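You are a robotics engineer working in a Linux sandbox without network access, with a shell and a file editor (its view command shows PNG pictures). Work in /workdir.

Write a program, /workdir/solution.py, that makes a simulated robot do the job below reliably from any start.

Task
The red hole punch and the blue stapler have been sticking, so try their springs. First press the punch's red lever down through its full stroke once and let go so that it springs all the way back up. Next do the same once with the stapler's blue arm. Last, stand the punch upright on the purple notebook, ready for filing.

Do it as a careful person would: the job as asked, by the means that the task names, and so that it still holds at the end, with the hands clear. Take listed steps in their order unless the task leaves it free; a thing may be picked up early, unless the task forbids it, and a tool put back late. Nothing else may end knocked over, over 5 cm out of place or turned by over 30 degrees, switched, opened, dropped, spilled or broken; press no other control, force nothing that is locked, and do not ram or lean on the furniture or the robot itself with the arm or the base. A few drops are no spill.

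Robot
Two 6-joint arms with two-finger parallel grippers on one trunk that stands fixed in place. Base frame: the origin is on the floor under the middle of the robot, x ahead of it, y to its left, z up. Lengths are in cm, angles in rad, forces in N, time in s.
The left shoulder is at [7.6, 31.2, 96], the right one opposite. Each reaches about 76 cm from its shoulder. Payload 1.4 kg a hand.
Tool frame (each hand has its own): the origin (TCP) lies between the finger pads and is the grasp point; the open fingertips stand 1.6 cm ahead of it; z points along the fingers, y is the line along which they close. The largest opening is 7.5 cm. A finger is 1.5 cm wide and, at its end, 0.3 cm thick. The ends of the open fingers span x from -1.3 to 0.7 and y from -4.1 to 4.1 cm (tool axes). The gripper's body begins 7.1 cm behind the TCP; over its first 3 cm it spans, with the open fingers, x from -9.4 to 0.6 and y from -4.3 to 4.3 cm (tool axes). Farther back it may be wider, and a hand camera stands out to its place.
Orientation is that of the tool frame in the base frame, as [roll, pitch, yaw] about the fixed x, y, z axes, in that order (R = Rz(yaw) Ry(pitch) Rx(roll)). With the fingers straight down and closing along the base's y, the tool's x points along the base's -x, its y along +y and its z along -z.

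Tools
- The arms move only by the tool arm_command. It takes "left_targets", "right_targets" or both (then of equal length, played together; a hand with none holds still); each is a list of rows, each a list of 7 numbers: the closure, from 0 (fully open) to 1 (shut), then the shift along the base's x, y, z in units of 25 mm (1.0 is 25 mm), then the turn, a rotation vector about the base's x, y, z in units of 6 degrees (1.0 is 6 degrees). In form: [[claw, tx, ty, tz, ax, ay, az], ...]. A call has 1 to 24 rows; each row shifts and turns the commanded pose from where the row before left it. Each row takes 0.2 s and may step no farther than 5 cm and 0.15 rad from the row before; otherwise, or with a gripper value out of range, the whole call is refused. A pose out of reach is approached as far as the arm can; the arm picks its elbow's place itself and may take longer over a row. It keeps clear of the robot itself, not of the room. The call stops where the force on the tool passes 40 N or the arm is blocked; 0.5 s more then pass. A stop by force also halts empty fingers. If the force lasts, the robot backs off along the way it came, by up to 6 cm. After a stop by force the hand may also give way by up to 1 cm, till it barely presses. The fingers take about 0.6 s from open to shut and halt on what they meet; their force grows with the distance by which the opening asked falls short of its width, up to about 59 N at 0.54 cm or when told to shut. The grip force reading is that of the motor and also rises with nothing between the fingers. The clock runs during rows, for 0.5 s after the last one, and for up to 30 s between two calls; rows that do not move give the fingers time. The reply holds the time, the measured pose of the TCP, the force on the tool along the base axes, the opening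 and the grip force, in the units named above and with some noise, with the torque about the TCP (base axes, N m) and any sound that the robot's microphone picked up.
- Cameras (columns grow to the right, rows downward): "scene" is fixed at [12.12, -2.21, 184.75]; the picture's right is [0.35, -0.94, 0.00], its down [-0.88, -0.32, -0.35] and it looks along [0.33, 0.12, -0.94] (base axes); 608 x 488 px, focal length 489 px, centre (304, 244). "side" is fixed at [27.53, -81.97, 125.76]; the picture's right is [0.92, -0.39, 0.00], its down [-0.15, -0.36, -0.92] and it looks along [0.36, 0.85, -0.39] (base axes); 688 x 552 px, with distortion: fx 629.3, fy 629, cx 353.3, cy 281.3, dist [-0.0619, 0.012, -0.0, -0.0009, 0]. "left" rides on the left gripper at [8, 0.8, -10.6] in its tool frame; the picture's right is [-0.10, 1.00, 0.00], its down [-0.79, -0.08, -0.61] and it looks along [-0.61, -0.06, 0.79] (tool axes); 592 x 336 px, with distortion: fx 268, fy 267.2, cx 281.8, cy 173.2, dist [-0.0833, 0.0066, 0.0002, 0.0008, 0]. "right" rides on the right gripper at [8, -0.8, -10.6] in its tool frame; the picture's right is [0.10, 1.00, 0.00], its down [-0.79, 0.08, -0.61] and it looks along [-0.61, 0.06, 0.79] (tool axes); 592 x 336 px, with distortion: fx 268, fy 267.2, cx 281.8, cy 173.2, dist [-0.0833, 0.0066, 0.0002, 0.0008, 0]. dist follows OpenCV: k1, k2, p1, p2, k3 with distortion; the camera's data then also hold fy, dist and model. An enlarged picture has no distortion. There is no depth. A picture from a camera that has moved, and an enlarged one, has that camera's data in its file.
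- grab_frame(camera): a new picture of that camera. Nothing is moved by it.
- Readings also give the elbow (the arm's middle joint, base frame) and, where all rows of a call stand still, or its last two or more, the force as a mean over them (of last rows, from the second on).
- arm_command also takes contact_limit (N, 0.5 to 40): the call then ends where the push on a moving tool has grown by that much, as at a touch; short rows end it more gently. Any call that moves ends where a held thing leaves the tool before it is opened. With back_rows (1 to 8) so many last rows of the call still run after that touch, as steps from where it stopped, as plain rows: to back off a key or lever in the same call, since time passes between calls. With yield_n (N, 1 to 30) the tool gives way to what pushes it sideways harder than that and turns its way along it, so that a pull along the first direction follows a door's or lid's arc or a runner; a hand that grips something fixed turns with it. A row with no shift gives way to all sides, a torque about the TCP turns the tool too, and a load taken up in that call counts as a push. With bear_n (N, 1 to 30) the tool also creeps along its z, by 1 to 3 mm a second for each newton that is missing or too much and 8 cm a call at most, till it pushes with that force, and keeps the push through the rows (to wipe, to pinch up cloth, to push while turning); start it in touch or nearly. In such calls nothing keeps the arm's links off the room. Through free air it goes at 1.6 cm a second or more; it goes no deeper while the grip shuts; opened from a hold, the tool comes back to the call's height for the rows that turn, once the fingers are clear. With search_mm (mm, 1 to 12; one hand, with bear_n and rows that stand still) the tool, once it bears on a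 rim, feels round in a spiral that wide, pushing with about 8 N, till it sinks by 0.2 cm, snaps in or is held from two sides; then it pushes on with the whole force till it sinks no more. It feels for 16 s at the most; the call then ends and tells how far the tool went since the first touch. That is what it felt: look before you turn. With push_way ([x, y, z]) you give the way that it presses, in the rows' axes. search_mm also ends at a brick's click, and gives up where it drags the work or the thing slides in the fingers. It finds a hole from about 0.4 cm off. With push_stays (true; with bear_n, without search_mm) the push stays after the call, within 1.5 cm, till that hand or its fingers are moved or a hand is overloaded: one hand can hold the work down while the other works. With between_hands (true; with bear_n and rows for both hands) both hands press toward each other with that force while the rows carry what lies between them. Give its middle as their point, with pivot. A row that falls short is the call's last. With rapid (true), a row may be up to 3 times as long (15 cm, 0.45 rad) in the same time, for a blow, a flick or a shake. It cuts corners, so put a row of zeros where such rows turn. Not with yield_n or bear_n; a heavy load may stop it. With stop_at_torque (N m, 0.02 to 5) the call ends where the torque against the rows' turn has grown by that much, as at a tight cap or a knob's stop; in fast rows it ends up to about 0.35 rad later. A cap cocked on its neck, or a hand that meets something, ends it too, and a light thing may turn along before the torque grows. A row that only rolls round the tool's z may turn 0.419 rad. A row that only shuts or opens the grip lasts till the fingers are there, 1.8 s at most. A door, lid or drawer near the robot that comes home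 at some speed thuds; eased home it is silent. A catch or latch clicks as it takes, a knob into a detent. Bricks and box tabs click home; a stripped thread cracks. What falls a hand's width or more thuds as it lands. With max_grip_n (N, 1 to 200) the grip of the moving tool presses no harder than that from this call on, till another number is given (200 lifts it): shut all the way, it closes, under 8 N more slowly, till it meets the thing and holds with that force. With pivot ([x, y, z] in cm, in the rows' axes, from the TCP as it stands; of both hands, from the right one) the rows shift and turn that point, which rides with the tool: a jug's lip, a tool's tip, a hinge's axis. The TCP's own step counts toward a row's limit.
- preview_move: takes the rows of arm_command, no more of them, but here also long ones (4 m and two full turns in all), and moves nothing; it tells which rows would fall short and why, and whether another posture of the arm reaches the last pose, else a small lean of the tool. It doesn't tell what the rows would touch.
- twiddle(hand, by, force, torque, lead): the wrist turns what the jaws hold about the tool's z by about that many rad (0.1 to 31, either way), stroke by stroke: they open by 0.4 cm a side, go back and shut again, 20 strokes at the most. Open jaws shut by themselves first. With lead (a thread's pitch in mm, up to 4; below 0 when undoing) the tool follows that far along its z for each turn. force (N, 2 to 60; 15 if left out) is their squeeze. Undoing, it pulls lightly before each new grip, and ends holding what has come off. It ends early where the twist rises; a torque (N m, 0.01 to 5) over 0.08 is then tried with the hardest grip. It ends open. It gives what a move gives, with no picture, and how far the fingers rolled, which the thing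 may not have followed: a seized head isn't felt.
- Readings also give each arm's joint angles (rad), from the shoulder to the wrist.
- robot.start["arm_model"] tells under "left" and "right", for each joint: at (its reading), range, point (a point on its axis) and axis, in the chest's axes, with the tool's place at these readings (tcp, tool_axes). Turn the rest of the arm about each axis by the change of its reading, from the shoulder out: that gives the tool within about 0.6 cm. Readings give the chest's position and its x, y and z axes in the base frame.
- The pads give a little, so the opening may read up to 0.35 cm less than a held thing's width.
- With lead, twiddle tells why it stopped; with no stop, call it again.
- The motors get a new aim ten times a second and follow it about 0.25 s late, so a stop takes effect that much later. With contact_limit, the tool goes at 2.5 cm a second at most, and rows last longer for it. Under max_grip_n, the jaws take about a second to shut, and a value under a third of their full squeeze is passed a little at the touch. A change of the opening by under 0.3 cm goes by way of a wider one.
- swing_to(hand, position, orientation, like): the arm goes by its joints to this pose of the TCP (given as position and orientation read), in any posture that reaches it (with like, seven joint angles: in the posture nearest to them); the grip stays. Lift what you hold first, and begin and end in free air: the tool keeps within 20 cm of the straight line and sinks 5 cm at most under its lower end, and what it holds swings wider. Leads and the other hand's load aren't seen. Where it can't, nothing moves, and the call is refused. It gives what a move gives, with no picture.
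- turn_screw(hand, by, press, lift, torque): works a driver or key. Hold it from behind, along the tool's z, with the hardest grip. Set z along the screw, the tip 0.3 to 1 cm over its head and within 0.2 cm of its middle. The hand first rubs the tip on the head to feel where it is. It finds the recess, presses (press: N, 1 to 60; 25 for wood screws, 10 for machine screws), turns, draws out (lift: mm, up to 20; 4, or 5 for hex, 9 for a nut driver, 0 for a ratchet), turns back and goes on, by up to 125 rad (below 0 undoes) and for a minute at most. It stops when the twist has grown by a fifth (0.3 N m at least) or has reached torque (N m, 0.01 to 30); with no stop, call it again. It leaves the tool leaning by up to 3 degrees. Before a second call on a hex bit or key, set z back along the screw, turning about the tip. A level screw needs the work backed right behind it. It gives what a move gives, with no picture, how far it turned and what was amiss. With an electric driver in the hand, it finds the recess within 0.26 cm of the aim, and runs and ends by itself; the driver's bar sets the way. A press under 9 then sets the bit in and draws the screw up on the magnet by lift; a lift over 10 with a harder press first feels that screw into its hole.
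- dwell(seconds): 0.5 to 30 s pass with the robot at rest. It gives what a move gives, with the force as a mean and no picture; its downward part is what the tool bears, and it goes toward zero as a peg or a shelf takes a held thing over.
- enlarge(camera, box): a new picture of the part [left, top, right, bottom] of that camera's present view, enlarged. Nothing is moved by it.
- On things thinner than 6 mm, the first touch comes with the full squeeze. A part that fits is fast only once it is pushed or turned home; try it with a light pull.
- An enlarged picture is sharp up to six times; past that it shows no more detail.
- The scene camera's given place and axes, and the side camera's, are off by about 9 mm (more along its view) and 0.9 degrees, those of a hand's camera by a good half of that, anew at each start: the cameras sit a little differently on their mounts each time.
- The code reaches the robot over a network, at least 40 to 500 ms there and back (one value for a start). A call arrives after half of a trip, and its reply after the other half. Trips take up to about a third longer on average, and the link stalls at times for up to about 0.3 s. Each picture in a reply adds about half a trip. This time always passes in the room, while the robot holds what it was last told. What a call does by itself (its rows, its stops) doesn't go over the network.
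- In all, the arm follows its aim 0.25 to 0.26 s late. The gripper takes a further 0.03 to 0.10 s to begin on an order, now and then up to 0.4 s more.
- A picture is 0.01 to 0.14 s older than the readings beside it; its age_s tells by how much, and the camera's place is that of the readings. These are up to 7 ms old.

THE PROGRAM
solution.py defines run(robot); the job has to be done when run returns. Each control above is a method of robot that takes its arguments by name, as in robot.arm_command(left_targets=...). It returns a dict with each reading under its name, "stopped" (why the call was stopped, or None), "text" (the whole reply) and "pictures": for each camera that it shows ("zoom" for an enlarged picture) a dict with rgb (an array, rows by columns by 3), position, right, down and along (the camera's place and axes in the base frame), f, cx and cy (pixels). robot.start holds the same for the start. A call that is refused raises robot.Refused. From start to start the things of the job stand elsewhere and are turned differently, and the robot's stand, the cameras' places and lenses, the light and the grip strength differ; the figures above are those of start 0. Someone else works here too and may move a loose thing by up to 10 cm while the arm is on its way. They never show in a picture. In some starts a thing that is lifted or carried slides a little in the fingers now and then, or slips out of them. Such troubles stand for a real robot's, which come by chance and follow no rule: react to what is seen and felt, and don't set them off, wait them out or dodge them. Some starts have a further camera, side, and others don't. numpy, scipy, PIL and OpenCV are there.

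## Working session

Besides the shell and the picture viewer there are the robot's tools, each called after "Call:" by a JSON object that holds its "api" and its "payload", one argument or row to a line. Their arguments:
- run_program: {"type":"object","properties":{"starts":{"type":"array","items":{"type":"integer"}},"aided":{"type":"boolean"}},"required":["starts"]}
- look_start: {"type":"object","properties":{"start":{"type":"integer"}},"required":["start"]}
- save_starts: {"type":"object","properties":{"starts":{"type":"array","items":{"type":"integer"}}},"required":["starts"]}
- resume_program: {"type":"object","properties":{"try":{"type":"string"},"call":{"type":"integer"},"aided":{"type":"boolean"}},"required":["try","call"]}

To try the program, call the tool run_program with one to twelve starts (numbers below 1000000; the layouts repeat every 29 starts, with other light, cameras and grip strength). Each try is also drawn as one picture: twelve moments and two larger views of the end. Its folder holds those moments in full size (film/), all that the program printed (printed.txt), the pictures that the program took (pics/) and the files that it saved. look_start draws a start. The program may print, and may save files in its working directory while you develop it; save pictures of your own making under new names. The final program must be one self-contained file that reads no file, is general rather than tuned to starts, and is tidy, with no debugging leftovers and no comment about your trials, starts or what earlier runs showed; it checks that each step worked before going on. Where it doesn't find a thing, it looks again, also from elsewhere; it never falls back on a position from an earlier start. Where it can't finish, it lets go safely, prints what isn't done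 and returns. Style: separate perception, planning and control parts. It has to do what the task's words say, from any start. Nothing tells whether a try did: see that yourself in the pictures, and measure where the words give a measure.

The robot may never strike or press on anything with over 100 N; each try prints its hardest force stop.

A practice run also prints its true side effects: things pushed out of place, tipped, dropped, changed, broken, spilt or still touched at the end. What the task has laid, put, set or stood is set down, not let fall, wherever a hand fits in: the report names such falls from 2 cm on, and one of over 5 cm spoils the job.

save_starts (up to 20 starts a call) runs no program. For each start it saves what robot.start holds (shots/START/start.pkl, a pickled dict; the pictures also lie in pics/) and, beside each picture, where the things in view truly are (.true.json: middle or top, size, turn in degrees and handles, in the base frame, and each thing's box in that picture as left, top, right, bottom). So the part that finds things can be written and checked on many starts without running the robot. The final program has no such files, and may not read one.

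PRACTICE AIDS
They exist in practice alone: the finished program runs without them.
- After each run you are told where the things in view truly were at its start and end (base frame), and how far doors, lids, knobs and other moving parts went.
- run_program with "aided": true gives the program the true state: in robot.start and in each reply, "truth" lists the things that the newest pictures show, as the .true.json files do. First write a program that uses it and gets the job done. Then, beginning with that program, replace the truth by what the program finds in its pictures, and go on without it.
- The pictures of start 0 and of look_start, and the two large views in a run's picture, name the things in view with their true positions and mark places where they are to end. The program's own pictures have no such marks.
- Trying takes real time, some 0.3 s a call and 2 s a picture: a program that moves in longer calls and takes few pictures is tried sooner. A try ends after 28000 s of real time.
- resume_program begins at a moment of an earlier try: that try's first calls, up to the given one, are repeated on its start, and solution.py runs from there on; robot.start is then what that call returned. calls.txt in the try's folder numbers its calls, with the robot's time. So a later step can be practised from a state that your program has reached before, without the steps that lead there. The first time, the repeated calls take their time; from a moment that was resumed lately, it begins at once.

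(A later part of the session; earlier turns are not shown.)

```bash
cd /workdir && ls && wc -l src/* && cat src/a_head.py
```

```text
dev
pics
runs
shots
solution.py
src
start0
  192 src/a_head.py
  331 src/b_perception.py
  380 src/c_planning.py
  226 src/d_control.py
  289 src/e_task.py
 1418 total
"""Press the hole punch and the stapler once each, then stand the punch on the notebook.

Lengths are in cm, angles in rad, forces in N. A pose is a 4 x 4 matrix in the base frame.
A thing's own frame has its origin under its middle and z up; where it has a lever,
y points from the pressed end to the hinge.
"""
from collections import namedtuple
from contextlib import suppress
from copy import copy
from dataclasses import dataclass, field, replace
from functools import cached_property, lru_cache, partial
from itertools import accumulate, product

import cv2
import numpy as np
from scipy import ndimage
from scipy.optimize import least_squares
from scipy.spatial import ConvexHull
from scipy.spatial.transform import Rotation

X, Y, Z = np.eye(3)
DEG = np.pi / 180


class Setback(Exception):
    """A step did not go as planned; it may be tried anew after a fresh look."""


class GiveUp(Exception):
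    """The job cannot be finished."""


# ============================================================================ geometry

def unit(vector):
    return np.asarray(vector, float) / np.linalg.norm(vector)


def turn(axis, angle):
    """Rotation matrix about a unit axis; a stack of them for an array of angles."""
    return turn_by(np.multiply.outer(angle, axis))


def turn_by(vector):
    return Rotation.from_rotvec(vector).as_matrix()


def pose(rotation=np.eye(3), position=(0, 0, 0)):
    matrix = np.eye(4)
    matrix[:3, :3], matrix[:3, 3] = rotation, position
    return matrix


def shifted(matrix, shift):
    return pose(position=shift) @ matrix


def turn_about(rotation, point):
    return pose(rotation, point - rotation @ point)


def yaw_of(matrix):
    return np.arctan2(matrix[1, 0], matrix[0, 0])


def apply(matrix, points):
    """Points moved by a pose, or by each pose of a stack."""
    moved = np.asarray(points, float) @ np.swapaxes(matrix[..., :3, :3], -1, -2)
    return moved + (matrix[..., None, :3, 3] if matrix.ndim > 2 else matrix[:3, 3])


def gap(start, end):
    """Shift and rotation vector that lead from one pose to another."""
    return end[:3, 3] - start[:3, 3], Rotation.from_matrix(end[:3, :3] @ start[:3, :3].T).as_rotvec()


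def wrap(angle):
    return (angle + np.pi) % (2 * np.pi) - np.pi


def grid(xs, ys, zs):
    return np.array(list(product(xs, ys, zs)), float)


# ============================================================================ shapes

@dataclass(frozen=True, eq=False)
class Shape:
    """A thing as convex pieces: coloured and fixed, coloured and hinged, black, and mirroring."""
    name: str
    hue: float
    size: tuple
    body: list
    lever: list = field(default_factory=list)
    black: list = field(default_factory=list)
    chrome: list = field(default_factory=list)
    pivot: np.ndarray = None
    stroke: float = 0.0
    button: np.ndarray = None
    press_force: float = 0.0

    def swing(self, angle):
        """Motion of the lever when it is pressed by this angle."""
        return turn_about(turn(X, angle), self.pivot) if self.lever else np.eye(4)

    def coloured(self, angle):
        swing = self.swing(angle)
        return self.body + [apply(swing, piece) for piece in self.lever]


def slab(half_x, ys, zs, radius, bevel):
    """A box with rounded upright corners and a bevelled top."""
    levels = ((zs[0], radius), (zs[1] - bevel, radius), (zs[1], radius - bevel))
    return np.array([[sx * (half_x - radius + r * np.cos(a)), y + sy * (r * np.sin(a) - radius), z]
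                     for sx in (-1, 1) for sy, y in zip((-1, 1), ys)
                     for a in np.linspace(0, np.pi / 2, 4) for z, r in levels])


def section(y, half_width, bottom, top, crown):
    """Cross-section of a lever with a flat underside and an arched top."""
    return np.array([[u * half_width, y, top - crown * u * u] for u in (-1, -0.6, 0, 0.6, 1)]
                    + [[-half_width, y, bottom], [half_width, y, bottom]])


PUNCH_SECTIONS = [section(*row, 0.22) for row in (
    (2.85, 5.33, 3.70, 4.25), (1.15, 5.33, 4.80, 5.40), (-0.70, 5.33, 5.65, 6.28),
    (-2.40, 5.33, 6.20, 6.85), (-4.00, 5.33, 6.52, 7.18), (-4.80, 4.90, 6.65, 7.25))]
STAPLER_SECTIONS = [section(*row) for row in (
    (-6.85, 0.70, 4.45, 5.35, 0.4), (-6.35, 1.52, 4.40, 5.68, 0.7), (-4.50, 1.72, 4.30, 5.80, 0.7),
    (-1.00, 1.78, 4.10, 5.68, 0.7), (3.00, 1.76, 3.80, 5.00, 0.7), (6.70, 1.65, 3.25, 4.02, 0.6),
    (7.20, 1.00, 3.15, 3.50, 0.3))]

PUNCH = Shape("hole punch", hue=2, size=(11.5, 10.5, 7.3),
              body=[slab(5.12, (0, 4.35), (1.7, 3.8), 0.35, 0.3)],
              lever=[np.vstack(PUNCH_SECTIONS[k:k + 3]) for k in range(4)],
              black=[slab(5.7, (-5.2, 5.2), (0, 1.7), 0.9, 0.2)],
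              chrome=[grid((-5.1, 5.1), (-3.85, -3.3), (1.7, 1.9))],
              pivot=np.array([0, 2.85, 3.4]), stroke=16 * DEG,
              button=np.array([0, -2.7, 6.93]), press_force=18)
STAPLER = Shape("stapler", hue=221, size=(3.8, 15.0, 5.9), body=[],
                lever=[np.vstack(STAPLER_SECTIONS)],
                black=[slab(1.9, (-7.5, 7.5), (0, 0.55), 1.2, 0.2), slab(1.5, (3.8, 7.0), (0, 3.2), 0.3, 0.1)],
                pivot=np.array([0, 5.9, 2.4]), stroke=9 * DEG,
                button=np.array([0, -4.0, 5.8]), press_force=11)
NOTEBOOK = Shape("notebook", hue=266, size=(15.0, 21.0, 1.3),
                 body=[grid((-7.4, 7.4), (-10.5, 10.5), (1.1, 1.3))])
THINGS = (PUNCH, STAPLER, NOTEBOOK)
PUNCH_PINS = grid((-4.5, 4.5), (-0.7, 0), (1.7, 5.0))
PUNCH_SOLE = grid(np.linspace(-5.6, 5.6, 5), np.linspace(-5.1, 5.1, 5), [0])
PUNCH_MIDDLE = np.array([0, 0, 3.5])

FULL_OPENING = 7.5
FINGERTIP = np.array([0, 0, 1.6])
FINGER_PROFILE = np.array([(-7.1, -9.0, 2.9), (-5.7, -9.0, 2.9), (-4.4, -6.6, 2.3),
                           (-2.4, -3.9, 1.3), (0.0, -1.8, 0.6), (1.6, -0.7, 0.3)])
RAIL = grid(np.linspace(-9.4, 0.6, 5), np.linspace(-4.3, 4.3, 3), (-10.1, -7.1))


def finger_points(opening, side, steps=8):
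    """Points on one finger in the tool frame; the profile gives z, far x and thickness."""
    points = []
    for z in np.linspace(-7.1, 1.6, steps):
        far, thickness = (np.interp(z, FINGER_PROFILE[:, 0], FINGER_PROFILE[:, k]) for k in (1, 2))
        points.append(grid(np.linspace(far, 0.7, steps // 2),
                           side * (opening / 2 + np.array([0, thickness])), [z]))
    return np.vstack(points)


@dataclass(frozen=True, eq=False)
class Thing:
    """A shape where it was seen. Skew is how a hand was found turned from its reading."""
    shape: Shape
    position: np.ndarray
    yaw: float
    angle: float = 0.0
    skew: np.ndarray = field(default_factory=lambda: np.zeros(3))
    match: float = 0.0
    cost: float = np.inf

    @property
    def pose(self):
        return pose(turn(Z, self.yaw), self.position)

    def footprint(self, margin=0.0, steps=2):
        xs, ys = (np.linspace(-1, 1, steps) * (side / 2 + margin) for side in self.shape.size[:2])
        return apply(self.pose, grid(xs, ys, [0]))

    def covers(self, points, margin=0.0):
        """Which of these points lie over the thing's footprint."""
        local = np.abs(apply(np.linalg.inv(self.pose), points)[..., :2])
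        return (local <= np.array(self.shape.size[:2]) / 2 + margin).all(-1)
```

```bash
cd /workdir && cat src/b_perception.py
```

```text
# ============================================================================ perception

TOP_HEIGHT = 80.0
WORK_AREA = np.array([[30.0, -70.0], [100.0, 70.0]])
GOOD_MATCH, FAIR_MATCH = 0.78, 0.6
CLUTTER_HEIGHT, BROAD_CLUTTER_HEIGHT = 10.5, 7.5

Doubt = namedtuple("Doubt", "place height yaw lever skew")
SURVEY_DOUBT = Doubt(4.0, 0.05, 15 * DEG, 1e-4, 1e-4)
FIRST_DOUBT = Doubt(3.0, 0.6, 5 * DEG, 1e-4, 3 * DEG)
CLOSE_DOUBT = Doubt(0.6, 0.4, 3 * DEG, 1e-4, 1.5 * DEG)
HELD_DOUBT = Doubt(1.0, 0.5, 10 * DEG, 1e-4, 6 * DEG)


class View:
    """A picture freed of distortion and colour cast, with its camera.

    For a hand camera, tool is the hand's pose as read, and shift corrects the camera's mount.
    """

    def __init__(self, picture, tool=None, opening=0.0, shift=(0, 0, 0)):
        focal = picture["f"]
        self.lens = np.array([[focal, 0, picture["cx"] - 0.5],
                              [0, picture.get("fy", focal), picture["cy"] - 0.5], [0, 0, 1]])
        rgb = np.asarray(picture["rgb"], np.float32) / 255
        if picture.get("dist") is not None:
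            rgb = cv2.undistort(rgb, self.lens, np.asarray(picture["dist"], float))
        rgb = cv2.GaussianBlur(rgb, (0, 0), 1.0)
        grey = rgb[np.ptp(rgb, axis=2) <= 0.3 * rgb.max(2)]
        if len(grey):
            tint = np.maximum(np.median(grey, 0), 1e-3)
            rgb *= tint.mean() / tint
        self.rgb = rgb
        self.hsv = cv2.cvtColor(rgb, cv2.COLOR_RGB2HSV)
        axes = np.column_stack([picture["right"], picture["down"], picture["along"]])
        self.pose = pose(Rotation.from_matrix(axes).as_matrix(), picture["position"])
        self.tool = tool
        self.hidden = np.ones(rgb.shape[:2], bool)
        self.hidden[2:-2, 2:-2] = False
        if tool is not None:
            self.pose = shifted(self.pose, tool[:3, :3] @ shift)
            own = [piece for side in (-1, 1) for piece in self.slices(finger_points(opening, side))]
            gripper = self.draw([apply(tool, piece) for piece in own + [RAIL]])
            self.hidden |= ndimage.binary_dilation(gripper, iterations=6)

    @staticmethod
    def slices(finger):
        """A finger's points as convex pieces, each between two neighbouring cross-sections."""
        levels = np.unique(finger[:, 2])
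        return [finger[(finger[:, 2] >= low) & (finger[:, 2] <= high)] for low, high in zip(levels, levels[1:])]

    def without(self, thing):
        """This view, with all that the thing covers counted as hidden."""
        corners = apply(thing.pose, np.vstack(thing.shape.coloured(0) + thing.shape.black))
        away = ndimage.distance_transform_edt(~self.draw([corners], self.skewed(thing.skew)))
        view = copy(self)
        view.hidden = self.hidden | (away < 2 + 0.6 * self.pixels_per_cm(thing.position))
        return view

    def skewed(self, skew):
        """The camera's pose if the hand is turned by skew from its reading."""
        if self.tool is None:
            return self.pose
        return turn_about(turn_by(skew), self.tool[:3, 3]) @ self.pose

    def project(self, points, camera=None):
        camera = self.pose if camera is None else camera
        local = (np.asarray(points, float) - camera[:3, 3]) @ camera[:3, :3]
        return local[..., :2] / np.maximum(local[..., 2:], 0.5) * np.diag(self.lens)[:2] + self.lens[:2, 2]

    def on_plane(self, pixels, height):
        """Where the rays through these pixels meet a level plane."""
        rays = np.column_stack([pixels, np.ones(len(pixels))]) @ np.linalg.inv(self.lens).T @ self.pose[:3, :3].T
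        return self.pose[:3, 3] + rays * (height - self.pose[2, 3]) / np.minimum(rays[:, 2:], -1e-3)

    def pixels_per_cm(self, point):
        return self.lens[0, 0] / max((point - self.pose[:3, 3]) @ self.pose[:3, 2], 5.0)

    def draw(self, pieces, camera=None):
        canvas = np.zeros(self.hidden.shape, np.uint8)
        for piece in pieces:
            corners = np.clip(self.project(piece, camera), -1e4, 1e4).round().astype(np.int32)
            cv2.fillConvexPoly(canvas, cv2.convexHull(corners), 1)
        return canvas > 0

    def blobs(self, shape):
        """Masks of the patches that have the shape's colour, the largest first; hidden parts join them."""
        hue, saturation, value = np.moveaxis(self.hsv, 2, 0)
        chroma = saturation * value
        mask = (np.abs(wrap((hue - shape.hue) * DEG)) < 22 * DEG) & (saturation > 0.22) & (chroma > 0.02)
        if mask.any():
            mask &= chroma > 0.3 * np.percentile(chroma[mask], 60)
        mask = ndimage.binary_opening(mask, np.ones((3, 3)))
        labels = ndimage.label(mask | ndimage.binary_erosion(self.hidden, iterations=2))[0] * mask
        sizes = np.bincount(labels.ravel())[1:]
        return [labels == k + 1 for k in np.argsort(-sizes)[:5] if sizes[k] > 40]


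def border(mask, skip=None, most=None):
    """Pixels along the border of a mask, without those under skip."""
    rings = cv2.findContours(mask.astype(np.uint8), cv2.RETR_LIST, cv2.CHAIN_APPROX_NONE)[0]
    points = np.vstack([np.zeros((0, 2), int)] + [ring[:, 0] for ring in rings if len(ring) > 20])
    if skip is not None:
        points = points[~skip[points[:, 1], points[:, 0]]]
    return points[::1 + len(points) // most if most else 1].astype(float)


def outside_by(points, corners):
    """How far each pixel lies outside the convex hull of the corners; negative inside."""
    hull = corners[cv2.convexHull(corners.astype(np.float32), returnPoints=False)[:, 0]]
    edges = np.roll(hull, -1, 0) - hull
    normals = edges[:, ::-1] * [1, -1] / (np.hypot(*edges.T)[:, None] + 1e-9)
    return (points @ normals.T - (hull * normals).sum(1)).max(1)


class Outline:
    """The borders of a thing's coloured and black parts in one view, to fit its shape to."""

    def __init__(self, view, shape, near):
        self.view, self.shape = view, shape
        self.scale = view.pixels_per_cm(near)
        centre = view.project(near)[::-1]
        blobs = [blob for blob in view.blobs(shape)
                 if np.hypot(*(np.argwhere(blob) - centre).T).min() < 14 * self.scale]
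        self.mask = np.zeros_like(view.hidden)
        for blob in blobs:
            if blob.sum() > 0.15 * blobs[0].sum():
                self.mask |= ndimage.binary_fill_holes(blob)
        if blobs and len(shape.coloured(0)) == 1:
            hull = cv2.convexHull(cv2.findNonZero(np.uint8(self.mask)))
            self.mask = cv2.fillConvexPoly(np.uint8(self.mask), hull, 1) > 0
        self.coloured = border(self.mask, view.hidden, 160)
        self.black = np.zeros((0, 2))
        if shape.black and blobs:
            away = ndimage.distance_transform_edt(~self.mask)
            value = view.hsv[..., 2]
            around = (away > 0) & (away < 5 * self.scale)
            dark = ndimage.binary_opening(value < 0.52 * np.percentile(value[around], 75), iterations=2)
            whole = ndimage.binary_propagation(away < 4, mask=dark | (away < 4))
            disc = cv2.getStructuringElement(cv2.MORPH_ELLIPSE, (2 * int(0.5 * self.scale) + 1,) * 2)
            whole = ndimage.binary_fill_holes(cv2.morphologyEx(np.uint8(whole), cv2.MORPH_CLOSE, disc))
            self.black = border(whole, view.hidden | (away < 6) | (away > 8 * self.scale), 120)

    def misses(self, values):
        """Distances in cm of the border points from the outline at these values."""
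        body, camera = pose(turn(Z, values[3]), values[:3]), self.view.skewed(values[5:])
        camera = np.linalg.inv(body) @ camera
        parts = ((self.coloured, self.shape.coloured(values[4]) + self.shape.chrome), (self.black, self.shape.black))
        return np.concatenate([np.min([outside_by(points, self.view.project(piece, camera)) for piece in pieces], 0)
                               for points, pieces in parts if len(points)]) / self.scale

    def fit(self, guess, spread):
        """The best pose near a guess that is this doubtful."""
        if len(self.coloured) < 25:
            return replace(guess, match=0.0, cost=np.inf)
        prior = np.r_[guess.position, guess.yaw, guess.angle, guess.skew]
        doubt = np.repeat(spread, (2, 1, 1, 1, 3))
        coloured = np.arange(len(self.coloured) + len(self.black)) < len(self.coloured)

        def residuals(steps, reach):
            misses = self.misses(prior + steps * doubt)
            softened = np.sign(misses) * np.sqrt(np.log1p((misses / reach) ** 2))
            weights = np.where(coloured, 1.0, 0.7 if reach < 1 else 0.0)
            return np.r_[softened * weights * min(reach, 0.5) * 5, steps]

        def settle(reaches, steps=np.zeros(8)):
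            for reach in reaches:
                result = least_squares(residuals, steps, args=(reach,), max_nfev=20, ftol=1e-4,
                                       jac=lambda at, r: slopes(residuals, at, 1e-3 / np.maximum(doubt, 0.1), r))
                steps = result.x
            return result

        result = min(settle((2.0, 0.4, 0.12)), settle((0.4, 0.12)), key=lambda each: each.cost)
        values = prior + result.x * doubt
        found = Thing(self.shape, values[:3], wrap(values[3]), values[4], values[5:], cost=result.cost)
        drawn = self.view.draw([apply(found.pose, piece) for piece in self.shape.coloured(found.angle)],
                               self.view.skewed(found.skew))
        seen, drawn = self.mask & ~self.view.hidden, drawn & ~self.view.hidden
        return replace(found, match=(drawn & seen).sum() / max(seen.sum() + 0.5 * (drawn & ~seen).sum(), 1))


def slopes(function, at, deltas, *args):
    """Jacobian by forward differences."""
    here = function(at, *args)
    return np.column_stack([(function(at + step, *args) - here) / step.sum() for step in np.diag(deltas)])


def spot(view, shape):
    """Rough pose of the patch that best suits the shape's colour and size, or None."""
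    best, least = None, 1.0
    for blob in view.blobs(shape):
        ring = view.on_plane(border(blob), TOP_HEIGHT + 0.75 * shape.size[2])[:, :2]
        if not len(ring):
            continue
        middle, sides, angle = cv2.minAreaRect(ring.astype(np.float32))
        misfit = abs(np.log(max(sides[0] * sides[1], 1e-3) / (shape.size[0] * shape.size[1])))
        if misfit < least and (WORK_AREA[0] < middle).all() and (middle < WORK_AREA[1]).all():
            best, least = Thing(shape, np.array([*middle, TOP_HEIGHT]), angle * DEG), misfit
    return best


def locate(view, rough):
    """Pose of a thing standing on the top, trying each way that it may be facing."""
    outline = Outline(view, rough.shape, rough.position)
    doubt = SURVEY_DOUBT if view.tool is None else SURVEY_DOUBT._replace(skew=FIRST_DOUBT.skew)
    fits = [outline.fit(replace(rough, yaw=rough.yaw + k * np.pi / 2), doubt)
            for k in range(4 if rough.shape.lever else 2)]
    return min(fits, key=lambda fit: fit.cost)


def find_near(view, thing):
    """A thing that may have been moved by a hand's width since it was seen, or None."""
    outline = Outline(view, thing.shape, thing.position)
    found = outline.fit(thing, FIRST_DOUBT._replace(place=2.0, height=1.2))
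    if found.match < GOOD_MATCH:
        fits = [outline.fit(replace(thing, position=thing.position + shift), FIRST_DOUBT._replace(yaw=10 * DEG))
                for shift in grid((-7, 0, 7), (-7, 0, 7), [0])]
        fits = [fit for fit in fits if fit.match > 0.88 and np.linalg.norm(fit.skew - thing.skew) < 6 * DEG
                and np.linalg.norm(fit.position - thing.position) < 13]
        found = max([found, *fits], key=lambda fit: fit.match)
    return found if found.match > GOOD_MATCH else None


def find_held(view, expected):
    """The punch in the hand whose view this is, near the expected pose; its lean goes into the skew."""
    level = pose(turn(Z, yaw_of(expected)))
    skew = gap(expected, level)[1]
    position = apply(turn_about(turn_by(skew), view.tool[:3, 3]), expected[:3, 3])
    return Outline(view, PUNCH, position).fit(Thing(PUNCH, position, yaw_of(expected), skew=skew), HELD_DOUBT)


def mount_shift(views):
    """Correction of a hand camera's place, from where it sees the open fingertips.

    The views are from different places; what is dark in all of them is taken for fingers.
    """
    view = views[-1]
    light = np.max([each.hsv[..., 2] / np.median(each.hsv[..., 2]) for each in views], 0)
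    apexes = apply(view.tool, grid([0.7], (-3.85, 3.85), [1.55]))
    seen = []
    for u, v in view.project(apexes).astype(int):
        window = light[v - 28:v + 50, u - 28:u + 28]
        labels, count = ndimage.label(window < np.percentile(window, (8, 70)).mean())
        if not count:
            return None
        rows, columns = np.nonzero(labels == 1 + np.argmax(np.bincount(labels.ravel())[1:]))
        seen.append([u - 28 + columns[rows <= rows.min() + 2].mean(), v - 28.5 + rows.min()])
    result = least_squares(lambda shift: (view.project(apexes - view.tool[:3, :3] @ shift) - seen).ravel(), np.zeros(3))
    return result.x if np.abs(result.fun).max() < 2.0 and np.linalg.norm(result.x) < 2.2 else None


class Scene:
    """The things, and where the top is bare, from one view from above."""

    CELL = 0.4

    def __init__(self, view, things):
        self.things = {thing.shape: thing for thing in things}
        self.offset = np.zeros(3)
        punch = self.things[PUNCH]
        if self.things[NOTEBOOK].covers(punch.position):
            raised = view.on_plane(view.project([punch.position]), TOP_HEIGHT + NOTEBOOK.size[2])[0]
            self.things[PUNCH] = replace(punch, position=raised)
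        xs, ys = (np.arange(low, high, self.CELL) for low, high in WORK_AREA.T)
        cells = np.stack(np.meshgrid(xs, ys, [TOP_HEIGHT], indexing="ij"), -1)[:, :, 0]
        pixels = view.project(cells).astype(np.float32)

        def from_above(image):
            return cv2.remap(np.float32(image), pixels, None, cv2.INTER_LINEAR)

        pieces = [apply(thing.pose, piece) for thing in things
                  for piece in thing.shape.coloured(0) + thing.shape.black]
        known = ndimage.binary_dilation(from_above(view.draw(pieces)) > 0, iterations=3)
        seen = from_above(~view.hidden) > 0.99
        shade = np.log(from_above(view.rgb) + 0.01)
        slope = np.stack(np.gradient(shade, self.CELL, axis=(0, 1)))
        self.front = self.front_edge(slope[0], seen & ~known, cells, things)
        behind = cells[..., 0] - np.polyval(self.front, cells[..., 1])
        ring = ndimage.binary_dilation(known, iterations=8) & ~known & seen & (behind > 1)
        edges = np.linalg.norm(slope, axis=(0, 3))
        plain = (np.abs(shade - np.median(shade[ring], 0)).max(2) < 0.4) & (edges < 0.34) & seen
        labels, _ = ndimage.label(ndimage.binary_opening((plain | known) & (behind > 0.8), iterations=2))
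        bare = np.isin(labels, labels[known & (labels > 0)])
        labels, _ = ndimage.label(ndimage.binary_opening(~bare & (behind > 1.6)))
        clutter = (np.bincount(labels.ravel()) * self.CELL ** 2 > 6)[labels] & (labels > 0)
        broad = ndimage.maximum_filter(ndimage.minimum_filter(clutter, int(16 / self.CELL)), int(19 / self.CELL))
        self.clutter = [(height, ndimage.distance_transform_edt(~mask) * self.CELL) for height, mask in (
            (CLUTTER_HEIGHT, clutter & ~broad), (BROAD_CLUTTER_HEIGHT, clutter)) if mask.any()]

    @staticmethod
    def front_edge(slope, usable, cells, things):
        """The line x = a y + b of the top's front edge: the first long edge in front of the things."""
        contrast = np.where(usable, np.linalg.norm(slope, axis=2), np.nan)
        xs, ys = cells[:, 0, 0], cells[0, :, 1]
        places = np.array([thing.position for thing in things])
        columns = np.flatnonzero((ys > places[:, 1].min() - 10) & (ys < places[:, 1].max() + 10))
        lines = []
        for lean, row in product(np.linspace(-0.1, 0.1, 21), np.flatnonzero(xs < places[:, 0].min() - 1)):
            rows = np.clip(np.round(row + lean * (columns - columns.mean())).astype(int), 0, len(xs) - 1)
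            along = contrast[rows, columns]
            if np.isfinite(along).mean() > 0.3:
                lines.append((np.nanpercentile(along, 35), xs[row], lean))
        strong = [line for line in lines if line[0] > 0.11]
        if not strong:
            return np.array([0, places[:, 0].min() - 4])
        nearest = max(line[1] for line in strong)
        _, x, lean = max(line for line in strong if line[1] > nearest - 1.2)
        return np.array([lean, x - lean * ys[columns].mean()])

    def __getitem__(self, shape):
        thing = self.things[shape]
        return replace(thing, position=thing.position + self.offset)

    def __setitem__(self, shape, thing):
        self.things[shape] = replace(thing, position=thing.position - self.offset)

    def from_clutter(self, points):
        """Distance from whatever else stands on the top; broad things, such as trays, are taken to be lower."""
        cells = (((points - self.offset)[..., :2] - WORK_AREA[0]) / self.CELL).round().astype(int)
        distance = np.full(points.shape[:-1], np.inf)
        for height, level in self.clutter:
            rows, columns = np.moveaxis(np.clip(cells, 0, np.array(level.shape) - 1), -1, 0)
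            distance = np.minimum(distance, np.maximum(points[..., 2] - TOP_HEIGHT - height, level[rows, columns]))
        return distance

    def from_edge(self, points):
        """How far behind the top's front edge the points lie."""
        local = points - self.offset
        return local[..., 0] - np.polyval(self.front, local[..., 1])
```

```bash
cd /workdir && cat src/c_planning.py
```

```text
# ============================================================================ planning

SIDES = ("left", "right")
PINCH_OPENING, RELEASE_OPENING = 4.2, 4.6
WEDGE_DEPTH = 2.4
LEVER_SLOPE, LEVER_THICKNESS = 13 * DEG, 0.9
STANDOFF = 6.5
HOVER = 9.0
ROUTE_LEGS, BRISK_TURN = 20, 2.0
LOAD_SAG = 4.0
SECOND_MOVE_COST = 5.0
IN_FULL_VIEW = np.array([-4.0, 0, 14.5])
JOINT_STIFFNESS = np.array([8000, 8000, 8000, 1000, 1000, 1000])  # N cm per rad
WRIST_LEAN = 14 * DEG
PUSH_TURNS = np.radians([10, 20, 30])
PUNCH_FACES = [ConvexHull(piece).equations for piece in PUNCH.coloured(0) + PUNCH.black + [PUNCH_PINS]]


def angle_about(axis, start, end):
    return np.arctan2(np.cross(start, end) @ axis, (start * end).sum(-1) - (start @ axis) * (end @ axis))


def pointing(azimuth, slope, roll=0.0):
    """Orientation of a hand that points this way and down by slope; unrolled, it closes level."""
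    return turn(Z, azimuth) @ turn(Y, np.pi / 2 + slope) @ turn(Z, roll)


class Kinematics:
    """Closed-form inverse kinematics of one arm, from the robot's own model of it."""

    JOINTS = [0, 1, 3, 4, 5, 6]

    def __init__(self, start, side):
        model = start["arm_model"][side]
        chest = pose(np.transpose(start["chest axes"]), start["chest position"])
        self.angles, self.limits, points, axes = (np.array(model[key], float)[self.JOINTS]
                                                  for key in ("at", "range", "point", "axis"))
        self.points = apply(chest, points)
        self.axes = [chest[:3, :3] @ unit(axis) for axis in axes]
        self.tool = chest @ pose(Rotation.from_matrix(np.transpose(model["tool_axes"])).as_matrix(), model["tcp"])
        self.wrist = self.points[5] + self.axes[5] * ((self.points[4] - self.points[5]) @ self.axes[5])

    def solve(self, tools):
        """Joint angles for a stack of poses, and the room left in cm (0.1 rad of a joint counts as 1)."""
        points, axes, across = self.points, self.axes, self.axes[1]
        motion = tools @ np.linalg.inv(self.tool)
        wrist = apply(motion, [self.wrist])[:, 0] - points[0]
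        swivel = angle_about(axes[0], self.wrist - points[0], wrist)
        rest = turn(axes[0], -swivel) @ motion[:, :3, :3]
        aim = rest @ axes[5]
        yaw = np.arcsin(np.clip(aim @ across, -1, 1)) - np.arcsin(axes[5] @ across)
        yaw *= np.sign(np.cross(axes[4], axes[5]) @ across)
        pitch = angle_about(across, turn(axes[4], yaw) @ axes[5], aim)
        roll = angle_about(axes[5], axes[4], turn(axes[4], -yaw) @ turn(across, -pitch) @ rest @ axes[4])
        target = (turn(axes[0], -swivel) @ wrist[..., None])[..., 0] + points[0] - points[1]
        target -= turn(across, pitch) @ (self.wrist - points[3])
        upper, fore = points[2] - points[1], points[3] - points[2]
        a, b, span = np.linalg.norm(upper), np.linalg.norm(fore), np.linalg.norm(target, axis=1)
        bent = angle_about(across, upper, fore)
        elbow = np.sign(bent) * np.arccos(np.clip((span ** 2 - a * a - b * b) / (2 * a * b), -1, 1)) - bent
        shoulder = angle_about(across, upper + turn(across, elbow) @ fore, target)
        changes = np.column_stack([swivel, shoulder, elbow, pitch - shoulder - elbow, yaw, roll])
        middle, half = self.limits.mean(1), np.ptp(self.limits, axis=1) / 2
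        off_middle = wrap(self.angles + changes - middle)
        return middle + off_middle, np.minimum(10 * (half - np.abs(off_middle)).min(1), a + b - span)

    def links(self, angles):
        """How each link is moved from the model's pose at these joint angles."""
        turns = [turn_about(turn(axis, change), point)
                 for axis, change, point in zip(self.axes, angles - self.angles, self.points)]
        return list(accumulate(turns, np.matmul))

    def pushing(self, tool, force):
        """The command under which the soft joints push the fingertips down this hard at this pose.

        The push is upright, unless that would strain the wrist; then it leans as far as it must.
        """
        angles = self.solve(tool[None])[0][0]
        links, tip = self.links(angles), apply(tool, FINGERTIP)
        arms = np.array([tip - apply(link, point) for link, point in zip(links, self.points)])
        axes = np.array([link[:3, :3] @ axis for link, axis in zip(links, self.axes)])
        lean = max(np.arccos(-unit(arms[3])[2]) - WRIST_LEAN, 0)
        push = force * (np.tan(lean) * unit(arms[3] * (1, 1, 0)) - Z)
        return self.links(angles + np.cross(axes, arms) @ push / JOINT_STIFFNESS)[-1] @ self.tool

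    def bearing(self, point):
        """Azimuth of a point, seen from the arm's foot."""
        return np.arctan2(*(point - self.points[0])[1::-1])

    def facing(self, tool):
        """Azimuth of a hand's fingers, counted without a jump anywhere in the arm's range."""
        bearing = self.bearing(tool[:3, 3])
        return bearing + wrap(np.arctan2(tool[1, 2], tool[0, 2]) - bearing)


def lookout(thing, rotation):
    """The pose, in this orientation, from which a hand's camera has the whole thing in view."""
    return pose(rotation, thing.position + 3.5 * Z - rotation @ IN_FULL_VIEW)


@lru_cache
def hand_points(opening):
    """Points all over the hand and its camera, in the tool frame."""
    motor = [[3.3 * np.cos(a) - 4.4, 3.3 * np.sin(a), z] for a in np.arange(8) * np.pi / 4 for z in range(-27, -11, 3)]
    camera = grid((3.5, 6.5, 9, 11.5), (-2.3, 2.3), (-14, -9.5))
    return np.vstack([finger_points(opening, -1), finger_points(opening, 1), RAIL, motor, camera])


@dataclass(frozen=True, eq=False)
class Grasp:
    """A pinch of the edge of the punch's lever, in the punch's frame.

    It is held with the lever flat between the pads. The hand's entry may be steeper than that, to
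    clear things nearby or to stay within reach; the punch then tilts to suit it as it is lifted.
    """
    entry: np.ndarray
    held: np.ndarray
    opening: float
    steepness: float = 0.0
    cost: float = 0.0

    @property
    def wedged(self):
        """Whether the entry is so steep that the lever first lies askew between the pads."""
        return self.steepness > 30 * DEG

    @property
    def release(self):
        """The grasp as the hand leaves it, with the punch upright."""
        return Grasp(self.held, self.held, RELEASE_OPENING)

    def backed(self, distance):
        return shifted(self.entry, -distance * (self.entry if self.wedged else self.held)[:3, 2])

    @property
    def hover(self):
        """Where the hand comes in from, and first looks at the punch."""
        return shifted(self.backed(STANDOFF + 3), 3 * Z) if self.wedged else shifted(self.backed(STANDOFF), HOVER * Z)

    def tilt(self, angle):
        """How the punch stands on its lowest corner while the hand is this much steeper than held."""
        tilted = turn_about(turn(self.held[:3, 0] * np.sign(self.held[2, 1]), angle), PUNCH_MIDDLE)
        return shifted(tilted, -apply(tilted, PUNCH_SOLE)[:, 2].min() * Z)


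def lever_grasp(heading, steepness, roll):
    """The grasp that comes from this far round from the lever's front, and this much steeper than it."""
    normal = turn(X, -LEVER_SLOPE) @ Z
    along = turn(normal, heading) @ np.cross(normal, X)
    x = np.sign(heading) * np.interp(abs(heading) / DEG, (0, 30, 45, 75), (0, 2.2, 3.3, 4.0))
    y = np.interp(abs(heading) / DEG, (0, 45, 90), (-3.5, -3.3, -3.0))
    place = np.array([x, y, 6.78 - (y + 3.5) * np.tan(LEVER_SLOPE) - 0.005 * x * x])
    flat = np.column_stack([np.cross(normal, along), normal, along])
    steep = flat @ turn(X, steepness)
    grasp = Grasp(pose(steep @ turn(Z, roll), place + 0.8 * np.sin(steepness) * Z), pose(flat @ turn(Z, roll), place),
                  PINCH_OPENING, steepness, (heading / DEG / 60) ** 2 + (steepness / DEG / 12) ** 1.5)
    if not grasp.wedged:
        return grasp
    width = WEDGE_DEPTH * np.tan(steepness) + LEVER_THICKNESS / np.cos(steepness)
    edge = place - 1.3 * along - LEVER_THICKNESS / 2 * normal
    return replace(grasp, entry=pose(grasp.entry[:3, :3], edge + steep @ (0, width / 2, WEDGE_DEPTH - FINGERTIP[2])),
                   opening=min(width + 2.6, FULL_OPENING),
                   cost=1.5 * abs(np.sin(2 * heading)) + (heading / DEG / 90) ** 4 + steepness / DEG / 10)


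def from_punch(points):
    """The least distance of these points, given in the punch's frame, from the punch."""
    return min((points @ planes[:, :3].T + planes[:, 3]).max(-1).min() for planes in PUNCH_FACES)


def lever_grasps():
    """Grasps all round the lever's edge that keep the open hand off the punch, coming and going."""
    def room(grasp):
        tools = np.array([grasp.backed(distance) for distance in (0, 1, 2, 4)])
        return from_punch(apply(tools, hand_points(grasp.opening)))

    grasps = [lever_grasp(*np.radians(angles))
              for angles in product(range(-105, 106, 15), (0, 10, 20, 35, 45, 55), (0, 180))
              if abs(angles[0]) <= 60 or angles[1] > 30]
    return [grasp for grasp in grasps if room(grasp) > 0.55 and room(grasp.release) > 0.2]


@dataclass(frozen=True, eq=False)
class Transfer:
    """One move of the punch: the arm, the grasp, the hand's poses on the way, and the punch's at the end."""
    side: str
    grasp: Grasp
    way: np.ndarray
    goal: np.ndarray


@dataclass(frozen=True, eq=False)
class Push:
    """A push that turns the punch: the arm, and the hand's poses in the frame in which the punch now stands."""
    side: str
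    way: np.ndarray


class Planner:
    """Chooses arms and hand poses that are within reach and clear of the scene.

    Whim gives a cost to add to each choice, so that one that has failed need not be made again.
    """

    def __init__(self, kinematics, grasps, scene, whim):
        self.kinematics, self.grasps, self.scene, self.whim = kinematics, grasps, scene, whim

    def clearance(self, points, obstacles, top=True):
        """For each set of points, its least distance from the clutter, these things and the top."""
        gaps = [self.scene.from_clutter(points)]
        if top:
            gaps.append(np.maximum(points[..., 2] - TOP_HEIGHT, -self.scene.from_edge(points)))
        for shape in obstacles:
            local = apply(np.linalg.inv(self.scene[shape].pose), points)
            gaps.append((np.abs(local) - np.multiply(shape.size, (0.5, 0.5, 1))).max(-1))
        return np.min(gaps, 0).min(-1)

    def strain(self, side, tools, hand, obstacles=(STAPLER, NOTEBOOK)):
        """A cost for each pose that grows as reach or clearance run short; endless where they fail."""
        room = self.kinematics[side].solve(tools)[1]
        cost, reached = np.full(len(tools), np.inf), room > 1.0
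        clear = self.clearance(apply(tools[reached], hand), obstacles)
        shortfall = np.maximum(3.5 - room[reached], 0) ** 2 / 2 + np.maximum(3.0 - clear, 0) ** 2 / 2
        cost[reached] = np.where(clear > 0.8, shortfall, np.inf)
        return cost

    def press(self, shape):
        """The arm, and its hand's orientation, for pressing a lever with the shut fingers."""
        thing = self.scene[shape]
        bottom = apply(thing.pose @ shape.swing(shape.stroke), shape.button)
        hand = hand_points(0)
        hand = hand[hand[:, 2] < -4]
        options = []
        for side, slope, veer, roll in product(SIDES, range(80, 35, -5), (0, -20, 20), (0, -45, 45, -90, 90)):
            rotation = pointing(self.kinematics[side].bearing(bottom) + veer * DEG, slope * DEG, roll * DEG)
            low = pose(rotation, bottom - rotation @ FINGERTIP)
            cost = self.strain(side, np.array([low, shifted(low, HOVER * Z), lookout(thing, rotation)]), hand, THINGS).max()
            kinematics = self.kinematics[side]
            if cost < np.inf and kinematics.solve(kinematics.pushing(low, shape.press_force + 5)[None])[1] > 0:
                cost += ((80 - slope) / 12) ** 2 + abs(veer) / 20 + abs(roll) / 30 + self.whim()
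                options.append((cost, side, rotation))
        cost, side, rotation = min(options, key=lambda option: option[0], default=(np.inf, None, None))
        return (side, rotation) if np.isfinite(cost) else None

    def grasp_costs(self, side, grasp, places):
        """Cost of coming to the lever, or leaving it, with the punch at each of these poses."""
        costs = np.full(len(places), grasp.cost)
        for tools in (places @ grasp.entry, places @ grasp.backed(STANDOFF), places @ grasp.hover):
            left = np.isfinite(costs)
            if left.any():
                strain = grasp.cost + self.strain(side, tools[left], hand_points(grasp.opening))
                costs[left] = np.maximum(costs[left], strain)
        return costs

    @cached_property
    def notebook_places(self):
        """Poses of the punch wholly on the notebook, and their costs."""
        book = self.scene[NOTEBOOK]
        places, costs = [], []
        for x, y, yaw in product((-1, 0, 1), (-3, -1.5, 0, 1.5, 3), np.arange(36) * 10 * DEG):
            punch = Thing(PUNCH, apply(book.pose, (x, y, NOTEBOOK.size[2])), yaw)
            if book.covers(punch.footprint(-0.5)).all() and self.scene.from_edge(punch.position) > 4:
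                places.append(punch.pose)
                crowding = max(4 - self.scene.from_clutter(punch.footprint(steps=5)).min(), 0)
                costs.append((x * x + y * y / 3 + crowding ** 2 / 2) / 2)
        return np.reshape(places, (-1, 4, 4)), np.array(costs)

    def bare_places(self):
        """Poses of the punch on the bare top around it, and their costs."""
        punch = self.scene[PUNCH]
        spots = (punch.position * (1, 1, 0) + grid(np.arange(-18, 9, 2), np.arange(-16, 17, 2), [TOP_HEIGHT]))
        front = min(self.scene[shape].footprint()[:, 0].min() for shape in THINGS)
        spots = spots[(self.scene.from_edge(spots) > 6) & (spots[:, 0] > front + 1)]
        places = np.reshape([pose(turn(Z, yaw), spot) for spot in spots for yaw in np.arange(24) * 15 * DEG],
                            (-1, 4, 4))
        clear = self.clearance(apply(places, PUNCH_SOLE), (STAPLER, NOTEBOOK), top=False)
        costs = (np.maximum(3.5 - clear, 0) ** 2 + np.maximum(8 - self.scene.from_edge(places[:, :3, 3]), 0) ** 2) / 3
        return places[clear > 1.5], costs[clear > 1.5]

    def route(self, side, grasp, goal):
        """Hand poses that take the punch just off the top, up, and over to above the goal, or None.

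        The way is clear of everything even if the arm sags, but no higher than it has to be.
        """
        punch, kinematics = self.scene[PUNCH], self.kinematics[side]
        raised = shifted(punch.pose @ grasp.tilt(grasp.steepness) @ grasp.held, Z)
        if kinematics.solve(raised[None])[1] < 0:
            return None
        shift = goal[:3, 3] - punch.position
        turned = kinematics.facing(goal @ grasp.held) - kinematics.facing(punch.pose @ grasp.held)
        shares = np.linspace(0, 1, ROUTE_LEGS + 1)
        spots = punch.position + np.outer(shares, shift * (1, 1, 0)) + max(shift[2], 0) * Z
        if shift[0] < 0:
            spots[:, 0] = punch.position[0] + shift[0] * np.minimum(2.5 * shares, 1)
        for tilt, rate in product((0, 0.6 * grasp.steepness), (abs(turned), max(abs(turned), BRISK_TURN))):
            yaws = punch.yaw + np.clip(turned, -rate * shares, rate * shares)
            low = np.array([pose(turn(Z, yaw), spot) @ grasp.tilt(tilt * max(1 - 2 * share, 0))
                            for yaw, spot, share in zip(yaws, spots, shares)])
            for lift in np.arange(0.5, CLUTTER_HEIGHT + 3, 1.5):
                sagged = shifted(low, lift * Z)
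                way = shifted(sagged, LOAD_SAG * Z) @ grasp.held
                if (self.clearance(apply(sagged, PUNCH_SOLE), (STAPLER, NOTEBOOK), top=False).min() > 1.4
                        and np.isfinite(self.strain(side, way, hand_points(1))).all()):
                    return np.array([raised, *way])
        return None

    def first_with_route(self, options):
        """The cheapest of the options (cost, side, grasp, goal) that has a route: its cost and transfer."""
        for cost, side, grasp, goal in sorted((each for each in options if each[0] < np.inf), key=lambda o: o[0])[:60]:
            way = self.route(side, grasp, goal)
            if way is not None:
                return cost, Transfer(side, grasp, way, goal)
        return np.inf, None

    def best_place(self, side, grasp):
        """Cost and pose of the best place on the notebook for a punch held this way."""
        places, costs = self.notebook_places
        costs = costs + self.grasp_costs(side, grasp.release, places)
        return (costs.min(), places[costs.argmin()]) if np.isfinite(costs).any() else (np.inf, None)

    def transfer(self):
        """The next move: onto the notebook, or else to a bare place from where that is easier."""
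        start = self.scene[PUNCH].pose
        choices = [(self.grasp_costs(side, grasp, start[None])[0] + self.whim(), side, grasp)
                   for side, grasp in product(SIDES, self.grasps)]
        ends = {(side, grasp): self.best_place(side, grasp) for pick, side, grasp in choices
                if pick < np.inf or grasp.steepness < 15 * DEG}
        choices = sorted((choice for choice in choices if choice[0] < np.inf), key=lambda choice: choice[0])
        direct = self.first_with_route([(pick + ends[side, grasp][0], side, grasp, ends[side, grasp][1])
                                        for pick, side, grasp in choices])
        if not choices or direct[0] < choices[0][0] + SECOND_MOVE_COST:
            return direct[1]
        bare, bare_costs = self.bare_places()
        onward = np.full(len(bare), np.inf)
        for (side, grasp), (cost, _) in ends.items():
            if cost < np.inf and grasp.steepness < 15 * DEG:
                onward = np.minimum(onward, cost + self.grasp_costs(side, grasp, bare))
        ready = onward < np.inf
        bare, bare_costs = bare[ready], (SECOND_MOVE_COST + bare_costs + onward + self.effort(start, bare))[ready]
        options = []
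        for pick, side, grasp in choices[:20]:
            costs = pick + bare_costs + self.grasp_costs(side, grasp.release, bare)
            options += [(costs[k], side, grasp, bare[k]) for k in np.argsort(costs)[:6]]
        return min(direct, self.first_with_route(options), key=lambda each: each[0])[1]

    def pushes(self, corner, sense, turns):
        """Ways, with their costs, to lay the flank of the shut fingers against a corner and go along with the turns."""
        punch, hand = self.scene[PUNCH], hand_points(0)
        inward, along = sorted(-np.diag(np.sign(corner))[:2], key=lambda way: -sense * np.cross(corner, way)[2])
        for side, slope, splay in product(SIDES, range(50, 75, 5), range(-15, 46, 15)):
            heading = np.cos(splay * DEG) * along - np.sin(splay * DEG) * inward
            rotation = pointing(np.arctan2(heading[1], heading[0]), slope * DEG)
            touch = pose(rotation, corner + 3 * heading - 0.5 * inward + Z - rotation @ FINGERTIP)
            way = np.array([shifted(touch, -1.8 * inward), *(turns @ touch)])
            descent = np.array([shifted(way[0], height * Z) for height in np.linspace(0, HOVER, 5)])
            tools = [*(punch.pose @ way), punch.pose @ descent[-1], lookout(punch, (punch.pose @ touch)[:3, :3])]
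            cost = self.strain(side, np.array(tools), hand[hand[:, 2] < 0]).max()
            if cost < np.inf and from_punch(apply(descent, hand)) > 0.6:
                yield cost + abs(splay - 15) / 15 + abs(slope - 60) / 20 + self.whim(), Push(side, way)

    def push(self):
        """A push at a corner of the base that turns the punch about the far corner, lever toward the robot."""
        punch, options = self.scene[PUNCH], []
        for corner, sense in product(grid((-5.7, 5.7), (-5.2, 5.2), [0]), (-1, 1)):
            turns = np.array([turn_about(turn(Z, sense * angle), -corner) for angle in PUSH_TURNS])
            end = punch.pose @ turns[-1]
            gain = abs(wrap(punch.yaw + np.pi / 2)) - abs(wrap(yaw_of(end) + np.pi / 2))
            if gain > -0.3 and self.scene.from_edge(end[:3, 3]) > 5:
                clear = self.clearance(apply(end, PUNCH_SOLE), (STAPLER, NOTEBOOK), top=False)
                merit = 12 * gain + (punch.position - end[:3, 3])[0] / 3 - max(2 - clear, 0) ** 2
                options += [(cost - merit, push) for cost, push in self.pushes(corner, sense, turns)]
        return min(options, key=lambda option: option[0], default=(np.inf, None))[1]

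    @staticmethod
    def effort(start, goals):
        """A cost for shifting and turning the punch from one pose to each of the others."""
        turned = np.abs(angle_about(Z, start[:3, 0], goals[:, :3, 0]))
        return np.linalg.norm(goals[:, :3, 3] - start[:3, 3], axis=1) / 20 + turned / 2
```

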